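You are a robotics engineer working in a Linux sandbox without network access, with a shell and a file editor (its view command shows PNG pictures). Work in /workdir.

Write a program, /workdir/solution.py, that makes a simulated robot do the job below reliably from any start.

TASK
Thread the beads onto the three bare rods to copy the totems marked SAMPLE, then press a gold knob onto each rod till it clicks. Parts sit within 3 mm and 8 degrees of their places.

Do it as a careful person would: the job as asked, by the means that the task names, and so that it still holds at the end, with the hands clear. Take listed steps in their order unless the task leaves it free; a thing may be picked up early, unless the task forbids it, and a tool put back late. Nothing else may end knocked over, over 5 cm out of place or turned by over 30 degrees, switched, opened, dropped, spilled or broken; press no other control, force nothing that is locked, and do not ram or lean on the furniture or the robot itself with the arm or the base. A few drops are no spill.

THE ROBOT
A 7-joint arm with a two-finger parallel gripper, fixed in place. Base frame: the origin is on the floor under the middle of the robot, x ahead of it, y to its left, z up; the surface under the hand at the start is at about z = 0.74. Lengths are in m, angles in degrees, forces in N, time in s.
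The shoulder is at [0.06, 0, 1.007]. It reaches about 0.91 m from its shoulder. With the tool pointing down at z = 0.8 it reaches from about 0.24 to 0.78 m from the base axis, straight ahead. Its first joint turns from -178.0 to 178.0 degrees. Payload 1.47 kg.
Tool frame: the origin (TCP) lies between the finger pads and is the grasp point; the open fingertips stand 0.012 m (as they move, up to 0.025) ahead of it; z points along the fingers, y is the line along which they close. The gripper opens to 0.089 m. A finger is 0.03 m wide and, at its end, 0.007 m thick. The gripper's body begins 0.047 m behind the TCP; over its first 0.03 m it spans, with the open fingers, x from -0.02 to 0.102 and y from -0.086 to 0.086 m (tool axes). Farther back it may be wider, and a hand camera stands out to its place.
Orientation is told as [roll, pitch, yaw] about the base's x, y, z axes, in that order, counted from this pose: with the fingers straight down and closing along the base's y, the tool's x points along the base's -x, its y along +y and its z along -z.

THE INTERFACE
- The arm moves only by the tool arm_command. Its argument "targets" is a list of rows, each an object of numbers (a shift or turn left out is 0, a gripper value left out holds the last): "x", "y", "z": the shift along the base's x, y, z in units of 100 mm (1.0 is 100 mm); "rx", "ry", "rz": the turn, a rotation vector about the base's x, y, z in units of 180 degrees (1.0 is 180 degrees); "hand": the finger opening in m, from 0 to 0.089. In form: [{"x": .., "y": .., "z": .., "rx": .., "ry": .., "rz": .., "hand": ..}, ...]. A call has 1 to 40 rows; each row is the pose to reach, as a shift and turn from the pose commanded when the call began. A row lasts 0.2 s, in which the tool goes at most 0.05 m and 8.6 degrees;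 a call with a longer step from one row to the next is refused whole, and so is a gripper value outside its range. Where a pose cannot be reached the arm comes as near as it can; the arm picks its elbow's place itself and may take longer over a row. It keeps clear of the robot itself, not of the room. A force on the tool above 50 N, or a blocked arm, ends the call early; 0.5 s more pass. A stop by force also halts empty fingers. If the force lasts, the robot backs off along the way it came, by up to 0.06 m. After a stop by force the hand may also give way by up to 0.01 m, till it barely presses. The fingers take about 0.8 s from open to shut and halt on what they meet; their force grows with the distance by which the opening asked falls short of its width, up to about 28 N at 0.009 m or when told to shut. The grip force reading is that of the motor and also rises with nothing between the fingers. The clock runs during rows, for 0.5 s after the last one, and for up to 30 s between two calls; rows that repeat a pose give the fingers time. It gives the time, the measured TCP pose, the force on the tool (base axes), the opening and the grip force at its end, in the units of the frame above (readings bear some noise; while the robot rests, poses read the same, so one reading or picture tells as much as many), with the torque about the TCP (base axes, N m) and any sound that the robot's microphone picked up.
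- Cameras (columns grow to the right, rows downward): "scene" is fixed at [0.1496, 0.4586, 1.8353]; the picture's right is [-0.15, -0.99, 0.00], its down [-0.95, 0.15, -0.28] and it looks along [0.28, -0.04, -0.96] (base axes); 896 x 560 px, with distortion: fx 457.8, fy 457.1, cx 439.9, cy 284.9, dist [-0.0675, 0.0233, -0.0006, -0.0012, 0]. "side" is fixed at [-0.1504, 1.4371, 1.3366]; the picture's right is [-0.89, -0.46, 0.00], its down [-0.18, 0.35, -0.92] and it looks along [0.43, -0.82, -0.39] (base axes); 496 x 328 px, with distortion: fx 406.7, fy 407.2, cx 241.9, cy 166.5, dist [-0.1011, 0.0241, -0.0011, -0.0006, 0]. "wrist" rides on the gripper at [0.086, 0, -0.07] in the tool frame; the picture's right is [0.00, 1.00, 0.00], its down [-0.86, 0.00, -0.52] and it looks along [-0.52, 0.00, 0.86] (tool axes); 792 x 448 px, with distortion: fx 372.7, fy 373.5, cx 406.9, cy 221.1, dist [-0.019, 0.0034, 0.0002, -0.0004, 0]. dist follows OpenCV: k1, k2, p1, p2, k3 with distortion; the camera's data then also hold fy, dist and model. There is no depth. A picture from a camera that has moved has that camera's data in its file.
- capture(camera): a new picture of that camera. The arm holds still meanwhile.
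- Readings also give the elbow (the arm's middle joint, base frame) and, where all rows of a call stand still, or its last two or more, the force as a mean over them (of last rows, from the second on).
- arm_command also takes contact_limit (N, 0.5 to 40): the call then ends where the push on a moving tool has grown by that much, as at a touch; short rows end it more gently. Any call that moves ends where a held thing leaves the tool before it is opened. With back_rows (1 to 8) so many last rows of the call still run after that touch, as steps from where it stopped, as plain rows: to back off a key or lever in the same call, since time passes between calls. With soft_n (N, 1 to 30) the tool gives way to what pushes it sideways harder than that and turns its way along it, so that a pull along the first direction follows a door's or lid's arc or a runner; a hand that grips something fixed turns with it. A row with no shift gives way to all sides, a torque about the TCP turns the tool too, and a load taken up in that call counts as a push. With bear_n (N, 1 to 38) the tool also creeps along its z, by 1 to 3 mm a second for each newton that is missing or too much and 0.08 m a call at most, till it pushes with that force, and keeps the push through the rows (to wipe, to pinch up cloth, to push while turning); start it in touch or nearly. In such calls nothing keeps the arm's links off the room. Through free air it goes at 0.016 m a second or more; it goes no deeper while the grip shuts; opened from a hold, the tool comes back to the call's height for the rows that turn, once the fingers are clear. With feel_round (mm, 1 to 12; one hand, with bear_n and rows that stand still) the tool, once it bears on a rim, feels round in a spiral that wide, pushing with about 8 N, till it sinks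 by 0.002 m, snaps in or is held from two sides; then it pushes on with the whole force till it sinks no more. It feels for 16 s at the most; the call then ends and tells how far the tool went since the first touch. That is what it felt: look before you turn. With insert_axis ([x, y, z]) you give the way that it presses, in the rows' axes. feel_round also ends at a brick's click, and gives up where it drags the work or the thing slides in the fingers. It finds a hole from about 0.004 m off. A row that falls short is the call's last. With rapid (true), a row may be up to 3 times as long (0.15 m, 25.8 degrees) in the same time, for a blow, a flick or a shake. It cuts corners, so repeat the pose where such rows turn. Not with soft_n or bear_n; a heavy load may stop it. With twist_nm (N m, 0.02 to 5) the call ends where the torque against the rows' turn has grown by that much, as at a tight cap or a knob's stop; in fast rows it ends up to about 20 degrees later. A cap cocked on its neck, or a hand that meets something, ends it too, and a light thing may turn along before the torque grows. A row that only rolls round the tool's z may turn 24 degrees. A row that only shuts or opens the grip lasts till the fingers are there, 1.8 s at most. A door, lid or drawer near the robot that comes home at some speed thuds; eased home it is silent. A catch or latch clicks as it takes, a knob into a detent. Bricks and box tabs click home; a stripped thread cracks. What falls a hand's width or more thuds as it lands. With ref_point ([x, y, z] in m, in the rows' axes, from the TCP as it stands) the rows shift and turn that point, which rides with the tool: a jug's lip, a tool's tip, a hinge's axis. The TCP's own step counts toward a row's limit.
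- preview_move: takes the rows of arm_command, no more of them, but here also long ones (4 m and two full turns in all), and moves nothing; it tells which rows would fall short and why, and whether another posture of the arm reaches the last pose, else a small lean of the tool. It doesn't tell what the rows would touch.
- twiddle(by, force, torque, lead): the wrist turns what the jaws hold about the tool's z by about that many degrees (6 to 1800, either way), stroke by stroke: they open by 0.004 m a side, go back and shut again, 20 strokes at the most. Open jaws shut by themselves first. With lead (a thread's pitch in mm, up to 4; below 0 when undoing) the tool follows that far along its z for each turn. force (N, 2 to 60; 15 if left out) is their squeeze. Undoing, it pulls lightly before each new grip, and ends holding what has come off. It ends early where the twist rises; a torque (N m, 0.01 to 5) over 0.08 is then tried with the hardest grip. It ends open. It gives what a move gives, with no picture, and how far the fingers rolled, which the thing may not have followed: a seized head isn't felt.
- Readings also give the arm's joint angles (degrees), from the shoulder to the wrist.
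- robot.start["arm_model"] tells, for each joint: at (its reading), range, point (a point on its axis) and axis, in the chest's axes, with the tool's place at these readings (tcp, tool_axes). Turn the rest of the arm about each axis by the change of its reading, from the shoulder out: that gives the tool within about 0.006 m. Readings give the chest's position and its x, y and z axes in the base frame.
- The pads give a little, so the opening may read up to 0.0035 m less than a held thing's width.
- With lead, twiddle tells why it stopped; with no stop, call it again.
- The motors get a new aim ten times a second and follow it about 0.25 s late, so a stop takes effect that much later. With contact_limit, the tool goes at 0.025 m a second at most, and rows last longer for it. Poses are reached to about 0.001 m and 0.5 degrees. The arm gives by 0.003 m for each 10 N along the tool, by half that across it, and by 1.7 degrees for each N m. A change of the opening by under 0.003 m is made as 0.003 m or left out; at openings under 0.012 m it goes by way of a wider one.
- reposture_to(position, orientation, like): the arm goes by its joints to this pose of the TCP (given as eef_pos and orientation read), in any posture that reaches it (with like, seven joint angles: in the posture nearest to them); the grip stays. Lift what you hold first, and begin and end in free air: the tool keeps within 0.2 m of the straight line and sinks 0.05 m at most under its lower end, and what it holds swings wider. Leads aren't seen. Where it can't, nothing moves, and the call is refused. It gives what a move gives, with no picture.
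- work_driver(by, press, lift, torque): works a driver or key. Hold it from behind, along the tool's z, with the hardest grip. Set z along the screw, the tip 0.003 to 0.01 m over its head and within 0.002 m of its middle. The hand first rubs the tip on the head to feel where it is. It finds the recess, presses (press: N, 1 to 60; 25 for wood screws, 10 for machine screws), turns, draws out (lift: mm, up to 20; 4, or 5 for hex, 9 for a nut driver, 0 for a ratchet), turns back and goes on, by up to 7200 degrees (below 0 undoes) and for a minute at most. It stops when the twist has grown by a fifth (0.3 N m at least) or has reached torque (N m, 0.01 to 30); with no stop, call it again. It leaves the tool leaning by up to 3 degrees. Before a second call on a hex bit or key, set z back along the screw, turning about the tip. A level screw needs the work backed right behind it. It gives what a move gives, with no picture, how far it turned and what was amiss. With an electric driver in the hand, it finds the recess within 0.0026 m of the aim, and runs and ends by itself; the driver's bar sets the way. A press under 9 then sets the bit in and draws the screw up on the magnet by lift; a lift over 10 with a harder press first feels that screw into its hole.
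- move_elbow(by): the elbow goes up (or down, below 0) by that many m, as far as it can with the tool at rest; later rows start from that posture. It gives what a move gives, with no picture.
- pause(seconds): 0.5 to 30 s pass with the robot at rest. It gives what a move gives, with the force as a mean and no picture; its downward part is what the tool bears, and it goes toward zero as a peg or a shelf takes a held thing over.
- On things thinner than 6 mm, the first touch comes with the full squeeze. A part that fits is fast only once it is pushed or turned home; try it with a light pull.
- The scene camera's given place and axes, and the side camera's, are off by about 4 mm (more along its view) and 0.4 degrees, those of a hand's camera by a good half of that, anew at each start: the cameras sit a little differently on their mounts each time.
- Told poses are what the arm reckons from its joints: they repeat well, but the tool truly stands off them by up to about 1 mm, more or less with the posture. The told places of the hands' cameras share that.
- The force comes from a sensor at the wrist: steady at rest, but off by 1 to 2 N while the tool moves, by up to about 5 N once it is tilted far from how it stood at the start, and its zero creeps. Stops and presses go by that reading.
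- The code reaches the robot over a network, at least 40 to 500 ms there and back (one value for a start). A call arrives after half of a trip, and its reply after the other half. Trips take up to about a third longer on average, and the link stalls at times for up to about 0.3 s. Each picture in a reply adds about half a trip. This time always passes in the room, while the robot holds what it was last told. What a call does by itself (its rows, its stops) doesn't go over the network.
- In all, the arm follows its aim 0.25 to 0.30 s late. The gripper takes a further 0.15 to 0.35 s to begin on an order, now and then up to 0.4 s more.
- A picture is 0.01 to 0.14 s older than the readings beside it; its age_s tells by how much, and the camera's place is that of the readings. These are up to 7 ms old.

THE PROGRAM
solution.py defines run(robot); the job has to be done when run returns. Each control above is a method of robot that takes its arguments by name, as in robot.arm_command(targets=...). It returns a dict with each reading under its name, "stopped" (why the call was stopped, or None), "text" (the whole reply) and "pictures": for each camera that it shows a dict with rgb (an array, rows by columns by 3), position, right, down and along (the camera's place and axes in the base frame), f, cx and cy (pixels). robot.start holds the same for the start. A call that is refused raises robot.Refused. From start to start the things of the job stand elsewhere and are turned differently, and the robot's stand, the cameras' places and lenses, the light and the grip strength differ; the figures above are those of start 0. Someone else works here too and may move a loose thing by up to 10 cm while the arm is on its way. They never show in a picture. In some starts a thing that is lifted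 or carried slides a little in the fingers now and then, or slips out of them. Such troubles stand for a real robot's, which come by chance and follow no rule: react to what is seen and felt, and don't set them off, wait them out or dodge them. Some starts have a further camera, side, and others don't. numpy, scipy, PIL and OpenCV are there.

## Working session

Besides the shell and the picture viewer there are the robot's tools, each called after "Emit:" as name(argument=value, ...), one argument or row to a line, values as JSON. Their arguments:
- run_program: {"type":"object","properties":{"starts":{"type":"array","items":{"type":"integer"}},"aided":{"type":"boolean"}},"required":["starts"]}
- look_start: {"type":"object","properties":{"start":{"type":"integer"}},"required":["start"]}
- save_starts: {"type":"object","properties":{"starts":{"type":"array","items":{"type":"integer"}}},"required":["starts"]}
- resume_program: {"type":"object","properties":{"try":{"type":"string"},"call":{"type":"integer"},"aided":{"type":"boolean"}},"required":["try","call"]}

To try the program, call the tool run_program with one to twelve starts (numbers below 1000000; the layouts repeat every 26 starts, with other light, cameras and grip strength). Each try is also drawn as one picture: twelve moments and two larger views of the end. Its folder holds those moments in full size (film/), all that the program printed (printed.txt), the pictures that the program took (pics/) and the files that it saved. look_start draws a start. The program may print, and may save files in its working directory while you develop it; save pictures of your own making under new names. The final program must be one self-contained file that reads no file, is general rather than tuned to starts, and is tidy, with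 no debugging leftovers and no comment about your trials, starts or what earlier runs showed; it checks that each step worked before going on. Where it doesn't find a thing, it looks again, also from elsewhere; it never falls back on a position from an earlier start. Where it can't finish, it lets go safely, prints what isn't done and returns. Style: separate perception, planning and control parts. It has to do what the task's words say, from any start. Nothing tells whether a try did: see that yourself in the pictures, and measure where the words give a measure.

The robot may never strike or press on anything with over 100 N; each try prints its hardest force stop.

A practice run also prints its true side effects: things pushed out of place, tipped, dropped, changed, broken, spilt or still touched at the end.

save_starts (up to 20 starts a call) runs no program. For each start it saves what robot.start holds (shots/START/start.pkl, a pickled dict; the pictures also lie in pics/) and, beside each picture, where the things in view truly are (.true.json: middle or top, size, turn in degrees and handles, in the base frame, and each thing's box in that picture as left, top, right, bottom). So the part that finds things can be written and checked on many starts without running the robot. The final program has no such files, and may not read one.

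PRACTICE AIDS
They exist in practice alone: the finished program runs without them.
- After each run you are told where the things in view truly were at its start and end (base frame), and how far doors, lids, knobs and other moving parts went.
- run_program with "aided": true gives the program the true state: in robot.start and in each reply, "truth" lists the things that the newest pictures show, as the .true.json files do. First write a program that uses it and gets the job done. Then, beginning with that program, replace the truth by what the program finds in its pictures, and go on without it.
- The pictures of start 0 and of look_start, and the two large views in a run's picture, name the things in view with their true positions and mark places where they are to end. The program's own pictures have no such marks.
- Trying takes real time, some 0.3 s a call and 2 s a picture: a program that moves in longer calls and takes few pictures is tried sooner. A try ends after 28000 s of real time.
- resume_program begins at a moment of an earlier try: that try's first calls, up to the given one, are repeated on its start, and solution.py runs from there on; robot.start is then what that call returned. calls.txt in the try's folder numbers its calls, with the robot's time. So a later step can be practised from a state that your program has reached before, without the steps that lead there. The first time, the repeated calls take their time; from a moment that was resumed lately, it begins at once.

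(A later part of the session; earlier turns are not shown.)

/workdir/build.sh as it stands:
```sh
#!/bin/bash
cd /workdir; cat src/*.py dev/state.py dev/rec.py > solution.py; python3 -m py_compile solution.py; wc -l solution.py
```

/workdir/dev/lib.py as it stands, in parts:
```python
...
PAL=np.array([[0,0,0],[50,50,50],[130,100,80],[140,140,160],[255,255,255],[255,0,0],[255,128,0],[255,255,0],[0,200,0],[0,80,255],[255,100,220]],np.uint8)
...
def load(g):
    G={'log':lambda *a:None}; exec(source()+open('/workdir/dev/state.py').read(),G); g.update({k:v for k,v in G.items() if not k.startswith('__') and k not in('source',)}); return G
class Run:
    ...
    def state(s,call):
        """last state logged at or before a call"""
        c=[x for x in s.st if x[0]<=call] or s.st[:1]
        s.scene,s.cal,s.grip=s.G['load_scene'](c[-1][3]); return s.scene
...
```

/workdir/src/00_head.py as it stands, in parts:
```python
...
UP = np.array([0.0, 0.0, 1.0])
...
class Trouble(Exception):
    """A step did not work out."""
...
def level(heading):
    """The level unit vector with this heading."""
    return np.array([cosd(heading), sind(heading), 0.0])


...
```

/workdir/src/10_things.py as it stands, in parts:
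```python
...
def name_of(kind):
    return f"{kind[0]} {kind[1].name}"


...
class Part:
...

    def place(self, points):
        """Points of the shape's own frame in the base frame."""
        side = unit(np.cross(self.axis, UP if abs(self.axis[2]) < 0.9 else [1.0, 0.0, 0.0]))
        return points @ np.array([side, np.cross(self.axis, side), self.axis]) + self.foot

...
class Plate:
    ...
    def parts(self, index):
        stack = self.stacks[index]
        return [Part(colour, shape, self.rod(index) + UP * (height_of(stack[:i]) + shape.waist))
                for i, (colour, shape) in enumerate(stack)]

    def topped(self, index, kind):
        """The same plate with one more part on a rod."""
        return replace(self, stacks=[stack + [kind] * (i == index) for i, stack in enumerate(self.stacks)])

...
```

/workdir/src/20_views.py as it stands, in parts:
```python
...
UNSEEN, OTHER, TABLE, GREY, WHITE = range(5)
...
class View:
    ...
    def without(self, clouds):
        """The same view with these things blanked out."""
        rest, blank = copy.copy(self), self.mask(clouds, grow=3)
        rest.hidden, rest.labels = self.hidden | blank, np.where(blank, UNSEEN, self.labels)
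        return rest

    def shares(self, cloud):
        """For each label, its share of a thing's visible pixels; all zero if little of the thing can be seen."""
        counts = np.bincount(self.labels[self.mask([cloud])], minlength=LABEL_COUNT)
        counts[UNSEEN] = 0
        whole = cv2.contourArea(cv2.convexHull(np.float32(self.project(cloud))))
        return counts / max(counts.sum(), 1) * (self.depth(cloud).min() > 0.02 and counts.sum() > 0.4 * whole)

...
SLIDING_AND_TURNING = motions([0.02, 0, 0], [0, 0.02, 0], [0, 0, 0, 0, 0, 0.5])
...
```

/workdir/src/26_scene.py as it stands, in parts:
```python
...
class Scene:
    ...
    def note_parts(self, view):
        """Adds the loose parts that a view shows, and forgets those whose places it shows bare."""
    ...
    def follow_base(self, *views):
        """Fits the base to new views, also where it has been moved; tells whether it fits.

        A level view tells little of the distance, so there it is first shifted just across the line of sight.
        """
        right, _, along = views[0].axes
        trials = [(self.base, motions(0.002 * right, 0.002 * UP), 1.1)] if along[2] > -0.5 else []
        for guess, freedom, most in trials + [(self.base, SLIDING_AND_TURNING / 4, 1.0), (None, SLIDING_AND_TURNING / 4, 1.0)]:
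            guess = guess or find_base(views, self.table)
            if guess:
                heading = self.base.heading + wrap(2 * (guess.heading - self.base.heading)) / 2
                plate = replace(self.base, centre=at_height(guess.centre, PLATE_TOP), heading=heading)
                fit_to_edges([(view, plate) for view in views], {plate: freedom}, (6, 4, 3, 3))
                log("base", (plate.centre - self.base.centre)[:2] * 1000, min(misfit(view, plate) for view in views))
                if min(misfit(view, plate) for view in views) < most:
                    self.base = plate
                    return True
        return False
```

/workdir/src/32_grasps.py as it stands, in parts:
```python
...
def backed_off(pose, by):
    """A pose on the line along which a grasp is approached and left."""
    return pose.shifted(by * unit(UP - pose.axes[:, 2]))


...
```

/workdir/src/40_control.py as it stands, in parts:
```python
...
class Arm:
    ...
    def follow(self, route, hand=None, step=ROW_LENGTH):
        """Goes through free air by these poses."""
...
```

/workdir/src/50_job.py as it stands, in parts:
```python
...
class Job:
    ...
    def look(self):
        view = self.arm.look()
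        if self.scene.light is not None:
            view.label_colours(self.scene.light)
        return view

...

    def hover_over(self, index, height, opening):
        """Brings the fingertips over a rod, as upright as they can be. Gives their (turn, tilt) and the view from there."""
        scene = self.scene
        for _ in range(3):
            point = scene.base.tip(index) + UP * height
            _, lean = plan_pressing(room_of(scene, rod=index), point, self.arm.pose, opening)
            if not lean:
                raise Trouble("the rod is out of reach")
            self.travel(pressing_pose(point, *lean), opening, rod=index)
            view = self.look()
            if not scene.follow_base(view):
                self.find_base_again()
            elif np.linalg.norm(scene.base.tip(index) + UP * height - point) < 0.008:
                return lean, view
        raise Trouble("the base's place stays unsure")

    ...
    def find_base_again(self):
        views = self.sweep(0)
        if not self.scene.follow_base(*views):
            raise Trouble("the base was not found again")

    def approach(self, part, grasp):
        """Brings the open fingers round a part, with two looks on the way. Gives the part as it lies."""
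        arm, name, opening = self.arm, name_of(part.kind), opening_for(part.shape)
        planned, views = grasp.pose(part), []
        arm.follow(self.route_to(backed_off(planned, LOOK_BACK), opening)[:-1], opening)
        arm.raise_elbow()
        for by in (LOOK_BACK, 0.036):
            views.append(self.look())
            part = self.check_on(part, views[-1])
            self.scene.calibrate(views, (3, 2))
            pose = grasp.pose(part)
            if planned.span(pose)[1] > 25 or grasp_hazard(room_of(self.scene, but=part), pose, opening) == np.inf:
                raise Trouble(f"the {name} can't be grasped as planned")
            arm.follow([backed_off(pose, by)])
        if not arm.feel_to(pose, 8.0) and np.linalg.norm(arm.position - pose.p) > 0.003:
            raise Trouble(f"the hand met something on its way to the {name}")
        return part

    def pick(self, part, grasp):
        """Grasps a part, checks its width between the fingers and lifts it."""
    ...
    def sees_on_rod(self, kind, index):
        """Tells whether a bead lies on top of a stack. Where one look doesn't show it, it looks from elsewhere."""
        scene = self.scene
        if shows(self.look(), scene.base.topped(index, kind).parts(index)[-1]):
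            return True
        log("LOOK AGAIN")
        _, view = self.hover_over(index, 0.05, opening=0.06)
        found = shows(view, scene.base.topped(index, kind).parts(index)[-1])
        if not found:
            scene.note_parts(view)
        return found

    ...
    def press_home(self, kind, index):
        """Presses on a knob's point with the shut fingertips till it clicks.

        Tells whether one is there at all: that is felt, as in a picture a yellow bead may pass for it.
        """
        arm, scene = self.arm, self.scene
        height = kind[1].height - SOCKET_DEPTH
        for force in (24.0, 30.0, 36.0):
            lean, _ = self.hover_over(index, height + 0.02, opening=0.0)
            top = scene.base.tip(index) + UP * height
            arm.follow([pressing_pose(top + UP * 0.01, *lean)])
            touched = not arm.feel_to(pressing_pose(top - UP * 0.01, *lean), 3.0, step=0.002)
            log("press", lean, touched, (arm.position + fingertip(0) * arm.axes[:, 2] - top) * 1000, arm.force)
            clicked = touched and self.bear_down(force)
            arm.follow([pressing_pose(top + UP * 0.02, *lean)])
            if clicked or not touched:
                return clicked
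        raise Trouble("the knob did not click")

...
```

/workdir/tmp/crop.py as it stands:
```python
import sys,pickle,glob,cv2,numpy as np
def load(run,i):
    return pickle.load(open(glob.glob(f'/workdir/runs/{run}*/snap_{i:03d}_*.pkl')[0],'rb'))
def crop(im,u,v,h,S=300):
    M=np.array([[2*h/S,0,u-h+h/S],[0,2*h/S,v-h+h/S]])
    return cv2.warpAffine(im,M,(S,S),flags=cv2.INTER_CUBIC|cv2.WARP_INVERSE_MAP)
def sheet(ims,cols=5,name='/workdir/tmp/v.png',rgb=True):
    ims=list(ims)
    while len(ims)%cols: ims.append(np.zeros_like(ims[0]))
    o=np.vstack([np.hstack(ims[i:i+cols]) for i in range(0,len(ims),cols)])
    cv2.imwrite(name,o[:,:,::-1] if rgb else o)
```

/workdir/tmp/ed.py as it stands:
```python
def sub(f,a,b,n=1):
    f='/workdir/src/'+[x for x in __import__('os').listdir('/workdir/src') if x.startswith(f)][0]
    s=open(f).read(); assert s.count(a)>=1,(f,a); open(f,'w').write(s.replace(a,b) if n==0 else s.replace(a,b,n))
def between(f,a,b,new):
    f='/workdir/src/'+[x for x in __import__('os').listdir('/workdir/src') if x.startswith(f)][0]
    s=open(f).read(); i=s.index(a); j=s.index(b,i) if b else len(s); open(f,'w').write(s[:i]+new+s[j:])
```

```bash
cd /workdir; python3 - <<'E'
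import sys; sys.path.insert(0,'tmp')
from ed import *
sub('10','''    def place(self, points):
        return points @ np.array([level(self.heading)''','''    def next_part(self, index, kind):
        """A part of this kind as it would sit on top of a stack."""
        return self.topped(index, kind).parts(index)[-1]

    def place(self, points):
        return points @ np.array([level(self.heading)''')
sub('50','def hover_over(self, index, height, opening):','def hover_over(self, kind, index, height, opening):')
sub('50','''        """Brings the fingertips over a rod, as upright as they can be. Gives their (turn, tilt) and the view from there."""''','''        """Brings the fingertips over a rod that has just been given a part. Gives their (turn, tilt) and the view from there."""''')
sub('50','''            if not scene.follow_base(view):
                self.find_base_again()
            elif''','''            if not scene.follow_base(view.without([scene.base.next_part(index, kind).cloud])):
                self.find_base_again()
            elif''')
sub('50','scene.base.topped(index, kind).parts(index)[-1]','scene.base.next_part(index, kind)',0)
sub('50','self.hover_over(index, 0.05','self.hover_over(kind, index, 0.05')
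sub('50','self.hover_over(index, height','self.hover_over(kind, index, height')
sub('26','0.002 * UP), 1.1)]','0.002 * UP), 1.2)]')
sub('26','[(self.base, SLIDING_AND_TURNING / 4, 1.0),','[(self.base, SLIDING_AND_TURNING / 4, 1.15),')
sub('50','with two looks on the way','looking at it all the way')
sub('50','''            arm.follow([backed_off(pose, by)])
''','''            arm.follow([backed_off(pose, by)])
        view = self.look()
        if view.shares(part.cloud)[TABLE] > 0.5:
            self.scene.note_parts(view)
            raise Trouble(f"the {name} is not where it was")
''')
E
./build.sh
```

```text
1974 solution.py
```

Emit:
run_program(
  starts=[122,123,124,127,128,129,135,144],
  aided=true,
)

```text
start 122: the program ran to its end; ended at 877 s after 536 calls; force stops 0; side effects: none; picture: runs/025_start122/film.png
truly, at the start (base frame, m): totem base middle [0.441, 0.213, 0.829], turned -92.0 degrees; green bell bead middle [0.482, 0.384, 0.752], turned 3.0 degrees; white ball bead middle [0.473, -0.13, 0.756], turned -120.0 degrees; pink disc bead middle [0.332, 0.075, 0.746], turned -100.0 degrees; yellow barrel bead middle [0.255, 0.014, 0.754], turned -52.0 degrees; blue diamond bead middle [0.25, 0.099, 0.752], turned -60.0 degrees; blue bell bead middle [0.55, 0.364, 0.752], turned 9.0 degrees; yellow disc bead middle [0.537, 0.142, 0.746], turned -5.0 degrees; red ball bead middle [0.394, 0.532, 0.756], turned 163.0 degrees; white disc bead middle [0.266, 0.35, 0.746], turned 49.0 degrees; green barrel bead middle [0.617, 0.09, 0.754], turned 25.0 degrees; pink diamond bead middle [0.463, 0.022, 0.752], turned -95.0 degrees; blue disc bead middle [0.756, -0.031, 0.746], turned 61.0 degrees; orange bell bead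 middle [0.266, 0.227, 0.752], turned 27.0 degrees; blue barrel bead middle [0.628, 0.43, 0.754], turned -19.0 degrees; white diamond bead middle [0.397, -0.097, 0.752], turned 99.0 degrees
truly, at the end (base frame, m): totem base middle [0.441, 0.213, 0.829], turned -92.0 degrees; green bell bead middle [0.444, 0.299, 0.772], turned 2.0 degrees; white ball bead middle [0.444, 0.299, 0.8], turned -63.0 degrees; pink disc bead middle [0.445, 0.298, 0.822], turned -63.0 degrees; yellow barrel bead middle [0.445, 0.298, 0.842], turned -15.0 degrees; blue diamond bead middle [0.444, 0.298, 0.868], turned -49.0 degrees; blue bell bead middle [0.441, 0.213, 0.772], turned -3.0 degrees; yellow disc bead middle [0.441, 0.213, 0.79], turned 8.0 degrees; red ball bead middle [0.441, 0.213, 0.812], turned 128.0 degrees; white disc bead middle [0.441, 0.213, 0.834], turned 16.0 degrees; green barrel bead middle [0.442, 0.214, 0.854], turned 40.0 degrees; pink diamond bead middle [0.441, 0.213, 0.88], turned -70.0 degrees; blue disc bead middle [0.441, 0.213, 0.898], turned 92.0 degrees; orange bell bead middle [0.438, 0.128, 0.772], turned -74.0 degrees; blue barrel bead middle [0.437, 0.129, 0.798], turned -22.0 degrees; white diamond bead middle [0.438, 0.129, 0.824], turned 60.0 degrees
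All three totems are built and their knobs have clicked.

start 123: the program ran to its end; ended at 914 s after 574 calls; force stops 0; side effects: none; picture: runs/025_start123/film.png
truly, at the start (base frame, m): totem base middle [0.53, 0.1, 0.829], turned -90.0 degrees; green bell bead middle [0.549, 0.317, 0.752], turned -136.0 degrees; white ball bead middle [0.82, -0.044, 0.756], turned 117.0 degrees; pink disc bead middle [0.489, -0.271, 0.746], turned -100.0 degrees; yellow barrel bead middle [0.481, -0.113, 0.754], turned 102.0 degrees; blue diamond bead middle [0.544, -0.064, 0.752], turned 175.0 degrees; blue bell bead middle [0.649, 0.3, 0.752], turned -57.0 degrees; yellow disc bead middle [0.59, -0.288, 0.746], turned -69.0 degrees; red ball bead middle [0.328, 0.407, 0.756], turned -71.0 degrees; white disc bead middle [0.655, 0.503, 0.746], turned -99.0 degrees; green barrel bead middle [0.606, 0.04, 0.754], turned 3.0 degrees; pink diamond bead middle [0.423, -0.049, 0.752], turned 89.0 degrees; blue disc bead middle [0.444, 0.144, 0.746], turned -5.0 degrees; orange bell bead middle [0.685, -0.197, 0.752], turned -63.0 degrees; blue barrel bead middle [0.618, 0.172, 0.754], turned -122.0 degrees; white diamond bead middle [0.578, -0.15, 0.752], turned 62.0 degrees
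truly, at the end (base frame, m): totem base middle [0.53, 0.1, 0.829], turned -90.0 degrees; green bell bead middle [0.53, 0.185, 0.772], turned -131.0 degrees; white ball bead middle [0.53, 0.185, 0.8], turned 130.0 degrees; pink disc bead middle [0.53, 0.185, 0.822], turned -31.0 degrees; yellow barrel bead middle [0.531, 0.185, 0.842], turned 140.0 degrees; blue diamond bead middle [0.53, 0.185, 0.868], turned -141.0 degrees; blue bell bead middle [0.53, 0.1, 0.772], turned -70.0 degrees; yellow disc bead middle [0.53, 0.1, 0.79], turned -26.0 degrees; red ball bead middle [0.53, 0.1, 0.812], turned -117.0 degrees; white disc bead middle [0.53, 0.101, 0.834], turned -126.0 degrees; green barrel bead middle [0.53, 0.1, 0.854], turned 23.0 degrees; pink diamond bead middle [0.53, 0.099, 0.88], turned 110.0 degrees; blue disc bead middle [0.531, 0.1, 0.898], turned 1.0 degrees; orange bell bead middle [0.53, 0.015, 0.772], turned -89.0 degrees; blue barrel bead middle [0.531, 0.015, 0.798], turned -150.0 degrees; white diamond bead middle [0.53, 0.015, 0.824], turned 38.0 degrees
All three totems are built and their knobs have clicked.

start 124: the program ran to its end; ended at 991 s after 609 calls; force stops 0; side effects: none; picture: runs/025_start124/film.png
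truly, at the start (base frame, m): totem base middle [0.381, 0.305, 0.829], turned 49.0 degrees; green bell bead middle [0.435, 0.517, 0.752], turned 87.0 degrees; white ball bead middle [0.746, 0.281, 0.756], turned -52.0 degrees; pink disc bead middle [0.51, -0.027, 0.746], turned 122.0 degrees; yellow barrel bead middle [0.493, 0.079, 0.754], turned 114.0 degrees; blue diamond bead middle [0.483, 0.228, 0.752], turned 129.0 degrees; blue bell bead middle [0.329, 0.488, 0.752], turned -74.0 degrees; yellow disc bead middle [0.626, 0.411, 0.746], turned -136.0 degrees; red ball bead middle [0.268, 0.446, 0.756], turned -42.0 degrees; white disc bead middle [0.133, 0.422, 0.746], turned 131.0 degrees; green barrel bead middle [0.089, 0.499, 0.754], turned 141.0 degrees; pink diamond bead middle [0.522, 0.292, 0.752], turned 98.0 degrees; blue disc bead middle [0.566, 0.461, 0.746], turned -45.0 degrees; orange bell bead middle [0.6, 0.129, 0.752], turned 1.0 degrees; blue barrel bead middle [0.226, 0.573, 0.754], turned -79.0 degrees; white diamond bead middle [0.393, 0.085, 0.752], turned -118.0 degrees
truly, at the end (base frame, m): totem base middle [0.381, 0.305, 0.829], turned 49.0 degrees; green bell bead middle [0.325, 0.24, 0.772], turned 49.0 degrees; white ball bead middle [0.325, 0.241, 0.8], turned -37.0 degrees; pink disc bead middle [0.325, 0.241, 0.822], turned 134.0 degrees; yellow barrel bead middle [0.325, 0.24, 0.842], turned 107.0 degrees; blue diamond bead middle [0.326, 0.241, 0.868], turned -51.0 degrees; blue bell bead middle [0.381, 0.305, 0.772], turned -91.0 degrees; yellow disc bead middle [0.381, 0.305, 0.79], turned -128.0 degrees; red ball bead middle [0.381, 0.305, 0.812], turned -59.0 degrees; white disc bead middle [0.381, 0.305, 0.834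], turned 109.0 degrees; green barrel bead middle [0.381, 0.304, 0.854], turned 101.0 degrees; pink diamond bead middle [0.381, 0.305, 0.88], turned 153.0 degrees; blue disc bead middle [0.381, 0.305, 0.898], turned -43.0 degrees; orange bell bead middle [0.437, 0.369, 0.772], turned 7.0 degrees; blue barrel bead middle [0.437, 0.369, 0.798], turned -105.0 degrees; white diamond bead middle [0.437, 0.369, 0.824], turned -85.0 degrees
All three totems are built and their knobs have clicked.

start 127: the program ran to its end; ended at 901 s after 535 calls; force stops 0; side effects: none; picture: runs/025_start127/film.png
truly, at the start (base frame, m): totem base middle [0.499, 0.266, 0.829], turned -52.0 degrees; green bell bead middle [0.36, 0.162, 0.752], turned -45.0 degrees; white ball bead middle [0.784, 0.074, 0.756], turned -119.0 degrees; pink disc bead middle [0.513, -0.022, 0.746], turned -137.0 degrees; yellow barrel bead middle [0.416, 0.217, 0.754], turned 61.0 degrees; blue diamond bead middle [0.585, 0.013, 0.752], turned -37.0 degrees; blue bell bead middle [0.325, 0.373, 0.752], turned 107.0 degrees; yellow disc bead middle [0.58, -0.1, 0.746], turned 123.0 degrees; red ball bead middle [0.307, 0.68, 0.756], turned 147.0 degrees; white disc bead middle [0.557, 0.373, 0.746], turned 117.0 degrees; green barrel bead middle [0.41, 0.426, 0.754], turned -91.0 degrees; pink diamond bead middle [0.82, 0.232, 0.752], turned 46.0 degrees; blue disc bead middle [0.693, 0.393, 0.746], turned -3.0 degrees; orange bell bead middle [0.632, -0.042, 0.752], turned -35.0 degrees; blue barrel bead middle [0.123, 0.43, 0.754], turned -11.0 degrees; white diamond bead middle [0.639, 0.157, 0.752], turned -21.0 degrees
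truly, at the end (base frame, m): totem base middle [0.499, 0.266, 0.829], turned -52.0 degrees; green bell bead middle [0.448, 0.333, 0.772], turned 5.0 degrees; white ball bead middle [0.784, 0.074, 0.756], turned -119.0 degrees; pink disc bead middle [0.513, -0.022, 0.746], turned -137.0 degrees; yellow barrel bead middle [0.416, 0.217, 0.754], turned 61.0 degrees; blue diamond bead middle [0.585, 0.013, 0.752], turned -37.0 degrees; blue bell bead middle [0.5, 0.266, 0.772], turned 88.0 degrees; yellow disc bead middle [0.499, 0.266, 0.79], turned 165.0 degrees; red ball bead middle [0.499, 0.266, 0.812], turned 113.0 degrees; white disc bead middle [0.499, 0.266, 0.834], turned -176.0 degrees; green barrel bead middle [0.499, 0.267, 0.854], turned -104.0 degrees; pink diamond bead middle [0.5, 0.266, 0.88], turned 31.0 degrees; blue disc bead middle [0.5, 0.267, 0.898], turned -3.0 degrees; orange bell bead middle [0.551, 0.199, 0.772], turned -31.0 degrees; blue barrel bead middle [0.551, 0.199, 0.798], turned -76.0 degrees; white diamond bead middle [0.551, 0.198, 0.824], turned 64.0 degrees
Not done: left totem: the white ball could not be put on its rod

start 128: the program ran to its end; ended at 728 s after 521 calls; force stops 0; side effects: none; picture: runs/025_start128/film.png
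truly, at the start (base frame, m): totem base middle [0.53, 0.1, 0.829], turned -90.0 degrees; green bell bead middle [0.631, 0.264, 0.752], turned 32.0 degrees; white ball bead middle [0.558, -0.097, 0.756], turned -115.0 degrees; pink disc bead middle [0.541, -0.204, 0.746], turned -129.0 degrees; yellow barrel bead middle [0.369, 0.107, 0.754], turned -126.0 degrees; blue diamond bead middle [0.306, 0.082, 0.752], turned -92.0 degrees; blue bell bead middle [0.506, 0.375, 0.752], turned -140.0 degrees; yellow disc bead middle [0.773, -0.08, 0.746], turned 123.0 degrees; red ball bead middle [0.627, 0.412, 0.756], turned -83.0 degrees; white disc bead middle [0.339, 0.378, 0.746], turned 144.0 degrees; green barrel bead middle [0.609, 0.106, 0.754], turned 39.0 degrees; pink diamond bead middle [0.719, 0.075, 0.752], turned 24.0 degrees; blue disc bead middle [0.722, -0.186, 0.746], turned 87.0 degrees; orange bell bead middle [0.412, -0.029, 0.752], turned 177.0 degrees; blue barrel bead middle [0.492, 0.297, 0.754], turned 123.0 degrees; white diamond bead middle [0.439, -0.118, 0.752], turned 124.0 degrees
truly, at the end (base frame, m): totem base middle [0.53, 0.1, 0.829], turned -90.0 degrees; green bell bead middle [0.53, 0.185, 0.772], turned 47.0 degrees; white ball bead middle [0.558, -0.097, 0.756], turned -115.0 degrees; pink disc bead middle [0.541, -0.204, 0.746], turned -129.0 degrees; yellow barrel bead middle [0.369, 0.107, 0.754], turned -126.0 degrees; blue diamond bead middle [0.306, 0.082, 0.752], turned -92.0 degrees; blue bell bead middle [0.53, 0.1, 0.772], turned -169.0 degrees; yellow disc bead middle [0.53, 0.1, 0.79], turned 140.0 degrees; red ball bead middle [0.53, 0.099, 0.812], turned -110.0 degrees; white disc bead middle [0.53, 0.099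, 0.834], turned 69.0 degrees; green barrel bead middle [0.53, 0.1, 0.854], turned 44.0 degrees; pink diamond bead middle [0.531, 0.1, 0.88], turned 28.0 degrees; blue disc bead middle [0.53, 0.1, 0.898], turned 114.0 degrees; orange bell bead middle [0.53, 0.015, 0.772], turned 125.0 degrees; blue barrel bead middle [0.529, 0.015, 0.798], turned 45.0 degrees; white diamond bead middle [0.531, 0.015, 0.824], turned 112.0 degrees
Not done: left totem: the white ball could not be put on its rod

start 129: the program ran to its end; ended at 714 s after 442 calls; force stops 0; side effects: none; picture: runs/025_start129/film.png
truly, at the start (base frame, m): totem base middle [0.343, 0.368, 0.829], turned -43.0 degrees; green bell bead middle [0.17, 0.363, 0.752], turned 11.0 degrees; white ball bead middle [0.553, 0.201, 0.756], turned -49.0 degrees; pink disc bead middle [0.469, 0.081, 0.746], turned 64.0 degrees; yellow barrel bead middle [0.491, 0.263, 0.754], turned -58.0 degrees; blue diamond bead middle [0.304, 0.207, 0.752], turned -64.0 degrees; blue bell bead middle [0.107, 0.504, 0.752], turned 170.0 degrees; yellow disc bead middle [0.513, 0.146, 0.746], turned -45.0 degrees; red ball bead middle [0.307, 0.654, 0.756], turned -149.0 degrees; white disc bead middle [0.051, 0.658, 0.746], turned -27.0 degrees; green barrel bead middle [0.251, 0.576, 0.754], turned -118.0 degrees; pink diamond bead middle [0.482, 0.359, 0.752], turned -57.0 degrees; blue disc bead middle [0.572, 0.434, 0.746], turned -139.0 degrees; orange bell bead middle [0.42, 0.184, 0.752], turned -11.0 degrees; blue barrel bead middle [0.192, 0.679, 0.754], turned 103.0 degrees; white diamond bead middle [0.5, 0.508, 0.752], turned 92.0 degrees
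truly, at the end (base frame, m): totem base middle [0.343, 0.368, 0.829], turned -43.0 degrees; green bell bead middle [0.281, 0.425, 0.772], turned 18.0 degrees; white ball bead middle [0.553, 0.201, 0.756], turned -49.0 degrees; pink disc bead middle [0.469, 0.081, 0.746], turned 64.0 degrees; yellow barrel bead middle [0.491, 0.263, 0.754], turned -58.0 degrees; blue diamond bead middle [0.304, 0.207, 0.752], turned -64.0 degrees; blue bell bead middle [0.342, 0.368, 0.772], turned 137.0 degrees; yellow disc bead middle [0.343, 0.368, 0.79], turned -9.0 degrees; red ball bead middle [0.343, 0.367, 0.812], turned 148.0 degrees; white disc bead middle [0.343, 0.367, 0.834], turned -140.0 degrees; green barrel bead middle [0.343, 0.368, 0.854], turned -138.0 degrees; pink diamond bead middle [0.343, 0.368, 0.88], turned -46.0 degrees; blue disc bead middle [0.343, 0.368, 0.898], turned -126.0 degrees; orange bell bead middle [0.405, 0.311, 0.772], turned -40.0 degrees; blue barrel bead middle [0.405, 0.311, 0.798], turned 22.0 degrees; white diamond bead middle [0.5, 0.508, 0.752], turned 92.0 degrees
Not done: left totem: the white ball could not be put on its rod
Not done: right totem: the white diamond could not be put on its rod

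start 135: the program ran to its end; ended at 592 s after 405 calls; force stops 0; side effects: none; picture: runs/025_start135/film.png
truly, at the start (base frame, m): totem base middle [0.437, 0.3, 0.829], turned -88.0 degrees; green bell bead middle [0.503, 0.683, 0.752], turned 47.0 degrees; white ball bead middle [0.536, 0.215, 0.756], turned -153.0 degrees; pink disc bead middle [0.363, 0.042, 0.746], turned 18.0 degrees; yellow barrel bead middle [0.298, 0.112, 0.754], turned 24.0 degrees; blue diamond bead middle [0.451, 0.119, 0.752], turned 6.0 degrees; blue bell bead middle [0.414, 0.476, 0.752], turned 23.0 degrees; yellow disc bead middle [0.561, -0.073, 0.746], turned -93.0 degrees; red ball bead middle [0.303, 0.195, 0.756], turned 2.0 degrees; white disc bead middle [0.231, 0.534, 0.746], turned -111.0 degrees; green barrel bead middle [0.516, 0.504, 0.754], turned -155.0 degrees; pink diamond bead middle [0.285, 0.036, 0.752], turned -87.0 degrees; blue disc bead middle [0.64, 0.098, 0.746], turned 166.0 degrees; orange bell bead middle [0.304, 0.303, 0.752], turned -2.0 degrees; blue barrel bead middle [0.525, 0.406, 0.754], turned 112.0 degrees; white diamond bead middle [0.547, 0.321, 0.752], turned -130.0 degrees
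truly, at the end (base frame, m): totem base middle [0.437, 0.3, 0.829], turned -88.0 degrees; green bell bead middle [0.434, 0.385, 0.772], turned -23.0 degrees; white ball bead middle [0.434, 0.385, 0.8], turned -129.0 degrees; pink disc bead middle [0.434, 0.385, 0.822], turned 57.0 degrees; yellow barrel bead middle [0.435, 0.385, 0.842], turned 45.0 degrees; blue diamond bead middle [0.434, 0.385, 0.868], turned 50.0 degrees; blue bell bead middle [0.451, 0.525, 0.752], turned 18.0 degrees; yellow disc bead middle [0.561, -0.073, 0.746], turned -93.0 degrees; red ball bead middle [0.303, 0.195, 0.756], turned 2.0 degrees; white disc bead middle [0.231, 0.534, 0.746], turned -111.0 degrees; green barrel bead middle [0.516, 0.504, 0.754], turned -155.0 degrees; pink diamond bead middle [0.285, 0.036, 0.752], turned -87.0 degrees; blue disc bead middle [0.64, 0.098, 0.746], turned 166.0 degrees; orange bell bead middle [0.44, 0.214, 0.772], turned -26.0 degrees; blue barrel bead middle [0.44, 0.215, 0.798], turned 104.0 degrees; white diamond bead middle [0.44, 0.214, 0.824], turned -140.0 degrees
Not done: middle totem: the blue bell could not be put on its rod

start 144: the program ran to its end; ended at 701 s after 502 calls; force stops 0; side effects: none; picture: runs/025_start144/film.png
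truly, at the start (base frame, m): totem base middle [0.556, -0.026, 0.829], turned 5.0 degrees; green bell bead middle [0.389, 0.285, 0.752], turned 176.0 degrees; white ball bead middle [0.491, -0.195, 0.756], turned 3.0 degrees; pink disc bead middle [0.664, -0.125, 0.746], turned -20.0 degrees; yellow barrel bead middle [0.391, 0.05, 0.754], turned -61.0 degrees; blue diamond bead middle [0.305, -0.038, 0.752], turned 17.0 degrees; blue bell bead middle [0.285, 0.238, 0.752], turned 122.0 degrees; yellow disc bead middle [0.375, -0.106, 0.746], turned 178.0 degrees; red ball bead middle [0.575, 0.097, 0.756], turned -18.0 degrees; white disc bead middle [0.292, 0.126, 0.746], turned -99.0 degrees; green barrel bead middle [0.421, 0.159, 0.754], turned -108.0 degrees; pink diamond bead middle [0.561, -0.14, 0.752], turned 0.0 degrees; blue disc bead middle [0.755, -0.196, 0.746], turned -70.0 degrees; orange bell bead middle [0.411, -0.316, 0.752], turned -6.0 degrees; blue barrel bead middle [0.575, 0.265, 0.754], turned -36.0 degrees; white diamond bead middle [0.595, -0.344, 0.752], turned 152.0 degrees
truly, at the end (base frame, m): totem base middle [0.556, -0.026, 0.829], turned 5.0 degrees; green bell bead middle [0.64, -0.019, 0.772], turned 133.0 degrees; white ball bead middle [0.491, -0.195, 0.756], turned 3.0 degrees; pink disc bead middle [0.664, -0.125, 0.746], turned -20.0 degrees; yellow barrel bead middle [0.391, 0.05, 0.754], turned -61.0 degrees; blue diamond bead middle [0.305, -0.038, 0.752], turned 17.0 degrees; blue bell bead middle [0.557, -0.026, 0.772], turned 79.0 degrees; yellow disc bead middle [0.557, -0.026, 0.79], turned -169.0 degrees; red ball bead middle [0.556, -0.026, 0.812], turned -34.0 degrees; white disc bead middle [0.556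, -0.027, 0.834], turned -119.0 degrees; green barrel bead middle [0.556, -0.026, 0.854], turned -132.0 degrees; pink diamond bead middle [0.557, -0.026, 0.88], turned 11.0 degrees; blue disc bead middle [0.556, -0.027, 0.898], turned -57.0 degrees; orange bell bead middle [0.471, -0.033, 0.772], turned -4.0 degrees; blue barrel bead middle [0.471, -0.033, 0.798], turned -94.0 degrees; white diamond bead middle [0.471, -0.033, 0.824], turned 150.0 degrees
Not done: left totem: the white ball could not be put on its rod
```

```bash
cd /workdir; python3 tmp/e.py 025
```

```text
== 025_start122
^^^^<c28p9 base -3.1 -1.1 m0.30> sample ok sample ok sample ok grbel{4:0.6,0.1 0N}. whbal(t48)^
 c62p18 TROUBLE the white ball can't be grasped as planned whbal. pidis^. yebar(t-18){6:-0.8,-0.1 5N}. bldia(t-10). blbel.
 c176p42 HEARD thud yedis. rebal. whdis. grbar. pidia. bldis. orbel. blbar(t10). whdia^{4:-0.1,0.6 0N}. grdis^. yebal. gokno(t48)^ press0.0 0.0 snap pressed-0.2 -0.2 -1.8 -0.6 -1.2 15 gokno(t42){4:-0.9,-0.0 2N} press0.0 0.0 snap pressed0.0 -0.4 -1.7 -1.5 -2.2 17 gokno(t42) put gokno(t48) press0.0 0.0 snap pressed-0.1 -0.3 -1.3 -2.6 -1.0 18
== 025_start123
^^^^<c28p9 base 0.7 1.8 m0.34> sample ok grbel. whbal(t15). pidis. yebar. bldia. blbel.
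 c163p39 HEARD thud yedis. rebal. whdis(t20)
 c215p53 TROUBLE the white disc is not where it was whdis(t20)
 c222p56 TROUBLE the white disc is not where it was whdis(t20)
 c229p59 TROUBLE the white disc is not where it was whdis(t25)
 c236p62 TROUBLE the white disc is not where it was whdis(t25)
 c243p65 TROUBLE the white disc is not where it was whdis(t30)
 c250p68 TROUBLE the white disc is not where it was whdis(t30)
 c257p71 TROUBLE the white disc is not where it was whdis(t42)<c270p75 free -0.7>. grbar^{6:-0.9,0.4 5N}. pidia. bldis(t30)^. orbel. blbar. whdia<c407p105 fit 0.94 off 3.4 1>. grdis. yebal{6:-1.1,0.2 4N}. gokno(t48)<c476p120 base 0.6 -0.1 m0.92> press0.0 0.0 snap pressed-0.3 -0.0 -1.6 -0.9 -0.4 15 gokno(t48) press0.0 0.0 snap pressed0.4 -0.3 -1.4 -1.9 -0.6 16 gokno put gokno(t48)^ press0.0 0.0 snap pressed0.3 0.1 -1.5 -1.2 0.3 16
== 025_start124
^^^^ sample ok orbel
 c41p13 HEARD thud
 c41p13 TROUBLE stopped in row 6: the held thing left the tool; the commanded pose is now the measured one
 c41p13 LOST [0.5946 0.1435 0.9899]
 c43p13 SEARCH orange bell orbel{4:1.0,-0.8 1N}. blbar. whdia. grdis. yebal^
 c146p37 TROUBLE stopped in row 4: the held thing left the tool; the commanded pose is now the measured one
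 c146p37 LOST [0.1552 0.3229 0.8308]
 c148p37 SEARCH yellow ball
 c151p38 SEARCH yellow ball^ yebal^. blbel.
 c212p54 HEARD thud yedis
 c220p58 TROUBLE the yellow disc is not where it was
 c221p58 SEARCH yellow disc yedis{8:-1.2,1.2 6N}. rebal{4:0.8,0.1 0N}. whdis
 c278p72 TROUBLE the white disc is not where it was whdis{6:-1.7,0.2 4N}. grbar. pidia. bldis{4:1.0,0.6 1N}. grbel{5:-1.0,0.2 0N}. whbal(t15). pidis. yebar. bldia
 c469p115 TROUBLE stopped in row 4: the held thing left the tool; the commanded pose is now the measured one
 c469p115 LOST [0.4836 0.2282 0.8301]
 c471p115 SEARCH blue diamond bldia{6:0.1,0.1 4N}. gokno(t42) press0.0 0.0 snap pressed0.1 0.0 -1.6 -1.3 -0.8 15 gokno(t48) press0.0 0.0 snap pressed-0.5 0.2 -1.5 -3.0 -3.0 18 gokno put gokno(t48)^ press0.0 0.0 snap pressed0.0 -0.4 -1.8 -1.9 -1.8 17
== 025_start127
^^^ sample ok orbel. blbar. whdia
 c81p23 TROUBLE the white diamond is not where it was whdia
 c88p26 TROUBLE the white diamond is not where it was whdia
 c95p29 TROUBLE the white diamond is not where it was whdia
 c102p32 TROUBLE the white diamond is not where it was whdia
 c109p35 TROUBLE the white diamond is not where it was whdia{4:0.6,-0.1 0N}. grdis. yebal. blbel.
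 c198p54 HEARD thud yedis. rebal(t10){4:0.1,-0.8 0N}. whdis
 c250p68 TROUBLE the white disc is not where it was whdis
 c257p71 TROUBLE the white disc is not where it was whdis
 c264p74 TROUBLE the white disc is not where it was whdis
 c271p77 TROUBLE the white disc is not where it was whdis
 c278p80 TROUBLE the white disc is not where it was whdis{5:0.6,-0.0 1N}. grbar
 c308p88 TROUBLE the green barrel is not where it was grbar. pidia(t25){5:0.1,-0.0 4N}. bldis(t15){4:0.6,-0.1 0N}. grbel{4:0.9,-0.3 0N}. whbal(t10)
 c404p111 TROUBLE the white ball is not where it was whbal(t10)
 c411p114 TROUBLE the white ball is not where it was whbal(t10)
 c418p117 TROUBLE the white ball is not where it was whbal(t10)
 c425p120 TROUBLE the white ball is not where it was whbal(t10)
 c432p123 TROUBLE the white ball is not where it was whbal(t10)
 c439p126 TROUBLE the white ball is not where it was whbal(t10)
 c446p129 TROUBLE the white ball is not where it was whbal(t15)
 c453p132 TROUBLE the white ball is not where it was
 c454p132 GIVEN UP 0 the white ball could not be put on its rod gokno(t30)<c467p136 base -0.8 -0.6 m0.94> press0.0 0.0 snap pressed-0.4 -0.1 -1.5 -3.9 -1.0 19 gokno put gokno(t48) press0.0 0.0 snap pressed-0.3 0.2 -1.5 -0.9 -0.6 13
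== 025_start128
^^^ sample ok grbel. whbal
 c59p18 TROUBLE the white ball is not where it was whbal
 c66p21 TROUBLE the white ball is not where it was whbal
 c73p24 TROUBLE the white ball is not where it was whbal
 c80p27 TROUBLE the white ball is not where it was whbal
 c87p30 TROUBLE the white ball is not where it was whbal
 c94p33 TROUBLE the white ball is not where it was whbal
 c101p36 TROUBLE the white ball is not where it was whbal
 c108p39 TROUBLE the white ball is not where it was
 c109p39 GIVEN UP 0 the white ball could not be put on its rod blbel.
 c130p43 HEARD thud yedis(t10). rebal. whdis
 c182p57 TROUBLE the white disc is not where it was whdis
 c189p60 TROUBLE the white disc is not where it was whdis
 c196p63 TROUBLE the white disc is not where it was whdis. grbar(t-10). pidia. bldis{8:-1.4,-0.1 6N}. orbel{5:0.8,-0.4 3N}. blbar. whdia
 c340p96 TROUBLE the white diamond is not where it was whdia
 c347p99 TROUBLE the white diamond is not where it was whdia
 c354p102 TROUBLE the white diamond is not where it was whdia
 c361p105 TROUBLE the white diamond is not where it was whdia
 c368p108 TROUBLE the white diamond is not where it was whdia
 c375p111 TROUBLE the white diamond is not where it was whdia. grdis. yebal<c433p125 free 2.5>{4:-1.3,-0.2 2N}. gokno(t48) press0.0 0.0 snap pressed-0.2 -0.4 -1.5 -1.3 -0.3 15 gokno put gokno(t48) press0.0 0.0 snap pressed0.3 -0.1 -1.7 -2.0 -0.6 16
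== 025_start129
^^<c26p9 base 5.5 -0.6 m0.28>^ sample ok grbel. whbal
 c58p18 TROUBLE the white ball is not where it was whbal
 c65p21 TROUBLE the white ball is not where it was whbal
 c72p24 TROUBLE the white ball is not where it was whbal
 c79p27 TROUBLE the white ball is not where it was whbal
 c86p30 TROUBLE the white ball is not where it was whbal
 c93p33 TROUBLE the white ball is not where it was whbal
 c100p36 TROUBLE the white ball is not where it was whbal
 c107p39 TROUBLE the white ball is not where it was
 c108p39 GIVEN UP 0 the white ball could not be put on its rod blbel.
 c129p43 HEARD thud yedis{7:-1.5,0.1 4N}. rebal<c168p53 free 2.4>{5:-0.4,-0.2 3N}. whdis
 c185p57 TROUBLE the white disc is not where it was whdis
 c192p60 TROUBLE the white disc is not where it was whdis
 c199p63 TROUBLE the white disc is not where it was whdis
 c206p66 TROUBLE the white disc is not where it was whdis
 c213p69 TROUBLE the white disc is not where it was whdis
 c220p72 TROUBLE the white disc is not where it was whdis. grbar. pidia. bldis. orbel. blbar{4:0.3,-0.6 1N}. whdia
 c359p105 TROUBLE the white diamond is not where it was whdia
 c366p108 TROUBLE the white diamond is not where it was whdia
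 c373p111 TROUBLE the white diamond is not where it was whdia
 c380p114 TROUBLE the white diamond is not where it was whdia
 c387p117 TROUBLE the white diamond is not where it was whdia
 c394p120 TROUBLE the white diamond is not where it was whdia
 c401p123 TROUBLE the white diamond is not where it was whdia
 c408p126 TROUBLE the white diamond is not where it was
 c409p126 GIVEN UP 2 the white diamond could not be put on its rod gokno(t48) press0.0 0.0 snap pressed-0.3 -0.2 -1.6 0.1 -1.6 15
== 025_start135
^^^<c27p9 base 2.5 3.3 m0.41> sample ok grbel(t30)
 c39p13 TROUBLE stopped in row 4: the held thing left the tool; the commanded pose is now the measured one
 c43p14 TROUBLE the part has turned in the fingers
 c43p14 LOST [0.4306 0.3857 0.9525]
 c46p15 LOOK AGAIN
 c49p16 SEARCH green bell grbel(t25){5:0.8,0.9 2N}. whbal^{4:-0.6,0.3 0N}. pidis{5:-0.5,0.1 3N}. yebar{7:-0.4,-0.6 4N}. bldia. blbel
 c172p44 TROUBLE the blue bell is not where it was blbel
 c175p45 TROUBLE the blue bell is not where it was blbel
 c178p46 TROUBLE the blue bell is not where it was blbel
 c181p47 TROUBLE the blue bell is not where it was blbel
 c184p48 TROUBLE the blue bell is not where it was blbel
 c187p49 TROUBLE the blue bell is not where it was blbel
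 c190p50 TROUBLE the blue bell is not where it was blbel
 c193p51 TROUBLE the blue bell is not where it was
 c194p51 GIVEN UP 1 the blue bell could not be put on its rod orbel
 c205p54 TROUBLE stopped in row 4: the held thing left the tool; the commanded pose is now the measured one
 c205p54 LOST [0.3034 0.3037 0.9458]
 c207p54 SEARCH orange bell^ orbel{4:0.5,0.6 0N}. blbar. whdia. grdis. yebal<c311p79 free 2.3><c311p79 fit 0.20 off 3.1 2>{6:-0.7,-0.1 3N}. gokno(t30) press0.0 0.0 snap pressed-0.1 -0.3 -1.8 -1.8 -1.0 15 gokno(t36)^
 c357p86 TROUBLE the gold knob can't be grasped as planned gokno put gokno(t48)<c385p93 free 2.4>{5:-1.0,-0.6 3N} press0.0 0.0 snap pressed0.2 0.2 -1.6 -2.1 -1.1 14
== 025_start144
^^^<c27p9 base -1.0 -3.6 m0.32> sample ok sample ok sample ok grbel{4:0.6,-0.2 0N}. whbal
 c66p20 TROUBLE the white ball is not where it was whbal
 c73p23 TROUBLE the white ball is not where it was whbal
 c80p26 TROUBLE the white ball is not where it was whbal
 c87p29 TROUBLE the white ball is not where it was whbal
 c94p32 TROUBLE the white ball is not where it was whbal
 c101p35 TROUBLE the white ball is not where it was whbal
 c108p38 TROUBLE the white ball is not where it was whbal
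 c115p41 TROUBLE the white ball is not where it was
 c116p41 GIVEN UP 0 the white ball could not be put on its rod blbel^{4:0.6,0.0 1N}.
 c138p45 HEARD thud yedis^{5:-0.6,0.4 4N}. rebal. whdis^
 c193p59 TROUBLE the white disc is not where it was
 c194p59 SEARCH white disc
 c197p60 SEARCH white disc^
 c213p67 SEARCH white disc^^^ whdis^{5:-0.3,-0.7 2N}. grbar. pidia{5:0.3,-0.8 0N}. bldis(t10){7:-2.3,-0.1 5N}. orbel{5:0.2,0.3 3N}.
 c346p98 HEARD thud blbar. whdia. grdis. yebal<c426p118 free 2.0>{7:-1.0,0.2 4N}. gokno(t48) press0.0 0.0 snap pressed0.5 0.3 -1.6 -1.5 0.8 15 gokno(t48) press0.0 0.0 snap pressed0.1 0.1 -1.8 -3.4 0.2 18
```

```bash
cd /workdir; cat > tmp/t.py <<'E'
import sys,re; sys.path.insert(0,'dev')
from lib import *
G=load(globals()); ims=[]
for run,c,p in (('025_start128',59,18),('025_start129',185,57),('025_start135',172,44),('025_start135',175,45)):
    R=Run(G,run); s=R.state(c); v=R.view(p)
    ims.append(np.vstack([cv2.resize(x,None,fx=.5,fy=.5,interpolation=cv2.INTER_AREA) for x in (v.rgb,PAL[v.labels])]))
cv2.imwrite('tmp/v.png',np.hstack(ims)[...,::-1])
R=Run(G,'025_start135')
for c in (166,172,173,175,178):
    s=R.state(c); print(c,[(name_of(p.kind),p.centre.round(4).tolist(),round(d,2)) for p,d in s.doubts.items() if p.colour=='blue' and p.centre[1]>0.45])
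E
python3 tmp/t.py; sed -n '/pick blue bell/,+5p' runs/025_start135/dev.txt | head -12 | cut -c1-130
```

```text
166 [('blue bell', [0.4127, 0.477, 0.745], np.float64(0.48))]
172 [('blue bell', [0.4392, 0.5108, 0.745], np.float64(0.33))]
173 [('blue bell', [0.4392, 0.5108, 0.745], np.float64(0.33))]
175 [('blue bell', [0.4392, 0.5108, 0.745], np.float64(0.33))]
178 [('blue bell', [0.4392, 0.5108, 0.745], np.float64(0.33))]
c168 p42 t256 pick blue bell [0.4127 0.477  0.745 ] turn 15.0 tilt 0
c172 p44 t261 TROUBLE the blue bell is not where it was
c173 p44 t263 pick blue bell [0.4392 0.5108 0.745 ] turn 0.0 tilt 0
c175 p45 t265 TROUBLE the blue bell is not where it was
c176 p45 t268 pick blue bell [0.4392 0.5108 0.745 ] turn -15.0 tilt 0
c178 p46 t270 TROUBLE the blue bell is not where it was
c179 p46 t272 pick blue bell [0.4392 0.5108 0.745 ] turn 15.0 tilt 0
c181 p47 t274 TROUBLE the blue bell is not where it was
c182 p47 t278 pick blue bell [0.4392 0.5108 0.745 ] turn 30.0 tilt 0
c184 p48 t279 TROUBLE the blue bell is not where it was
c185 p48 t282 pick blue bell [0.4392 0.5108 0.745 ] turn 45.0 tilt 0
c187 p49 t284 TROUBLE the blue bell is not where it was
```

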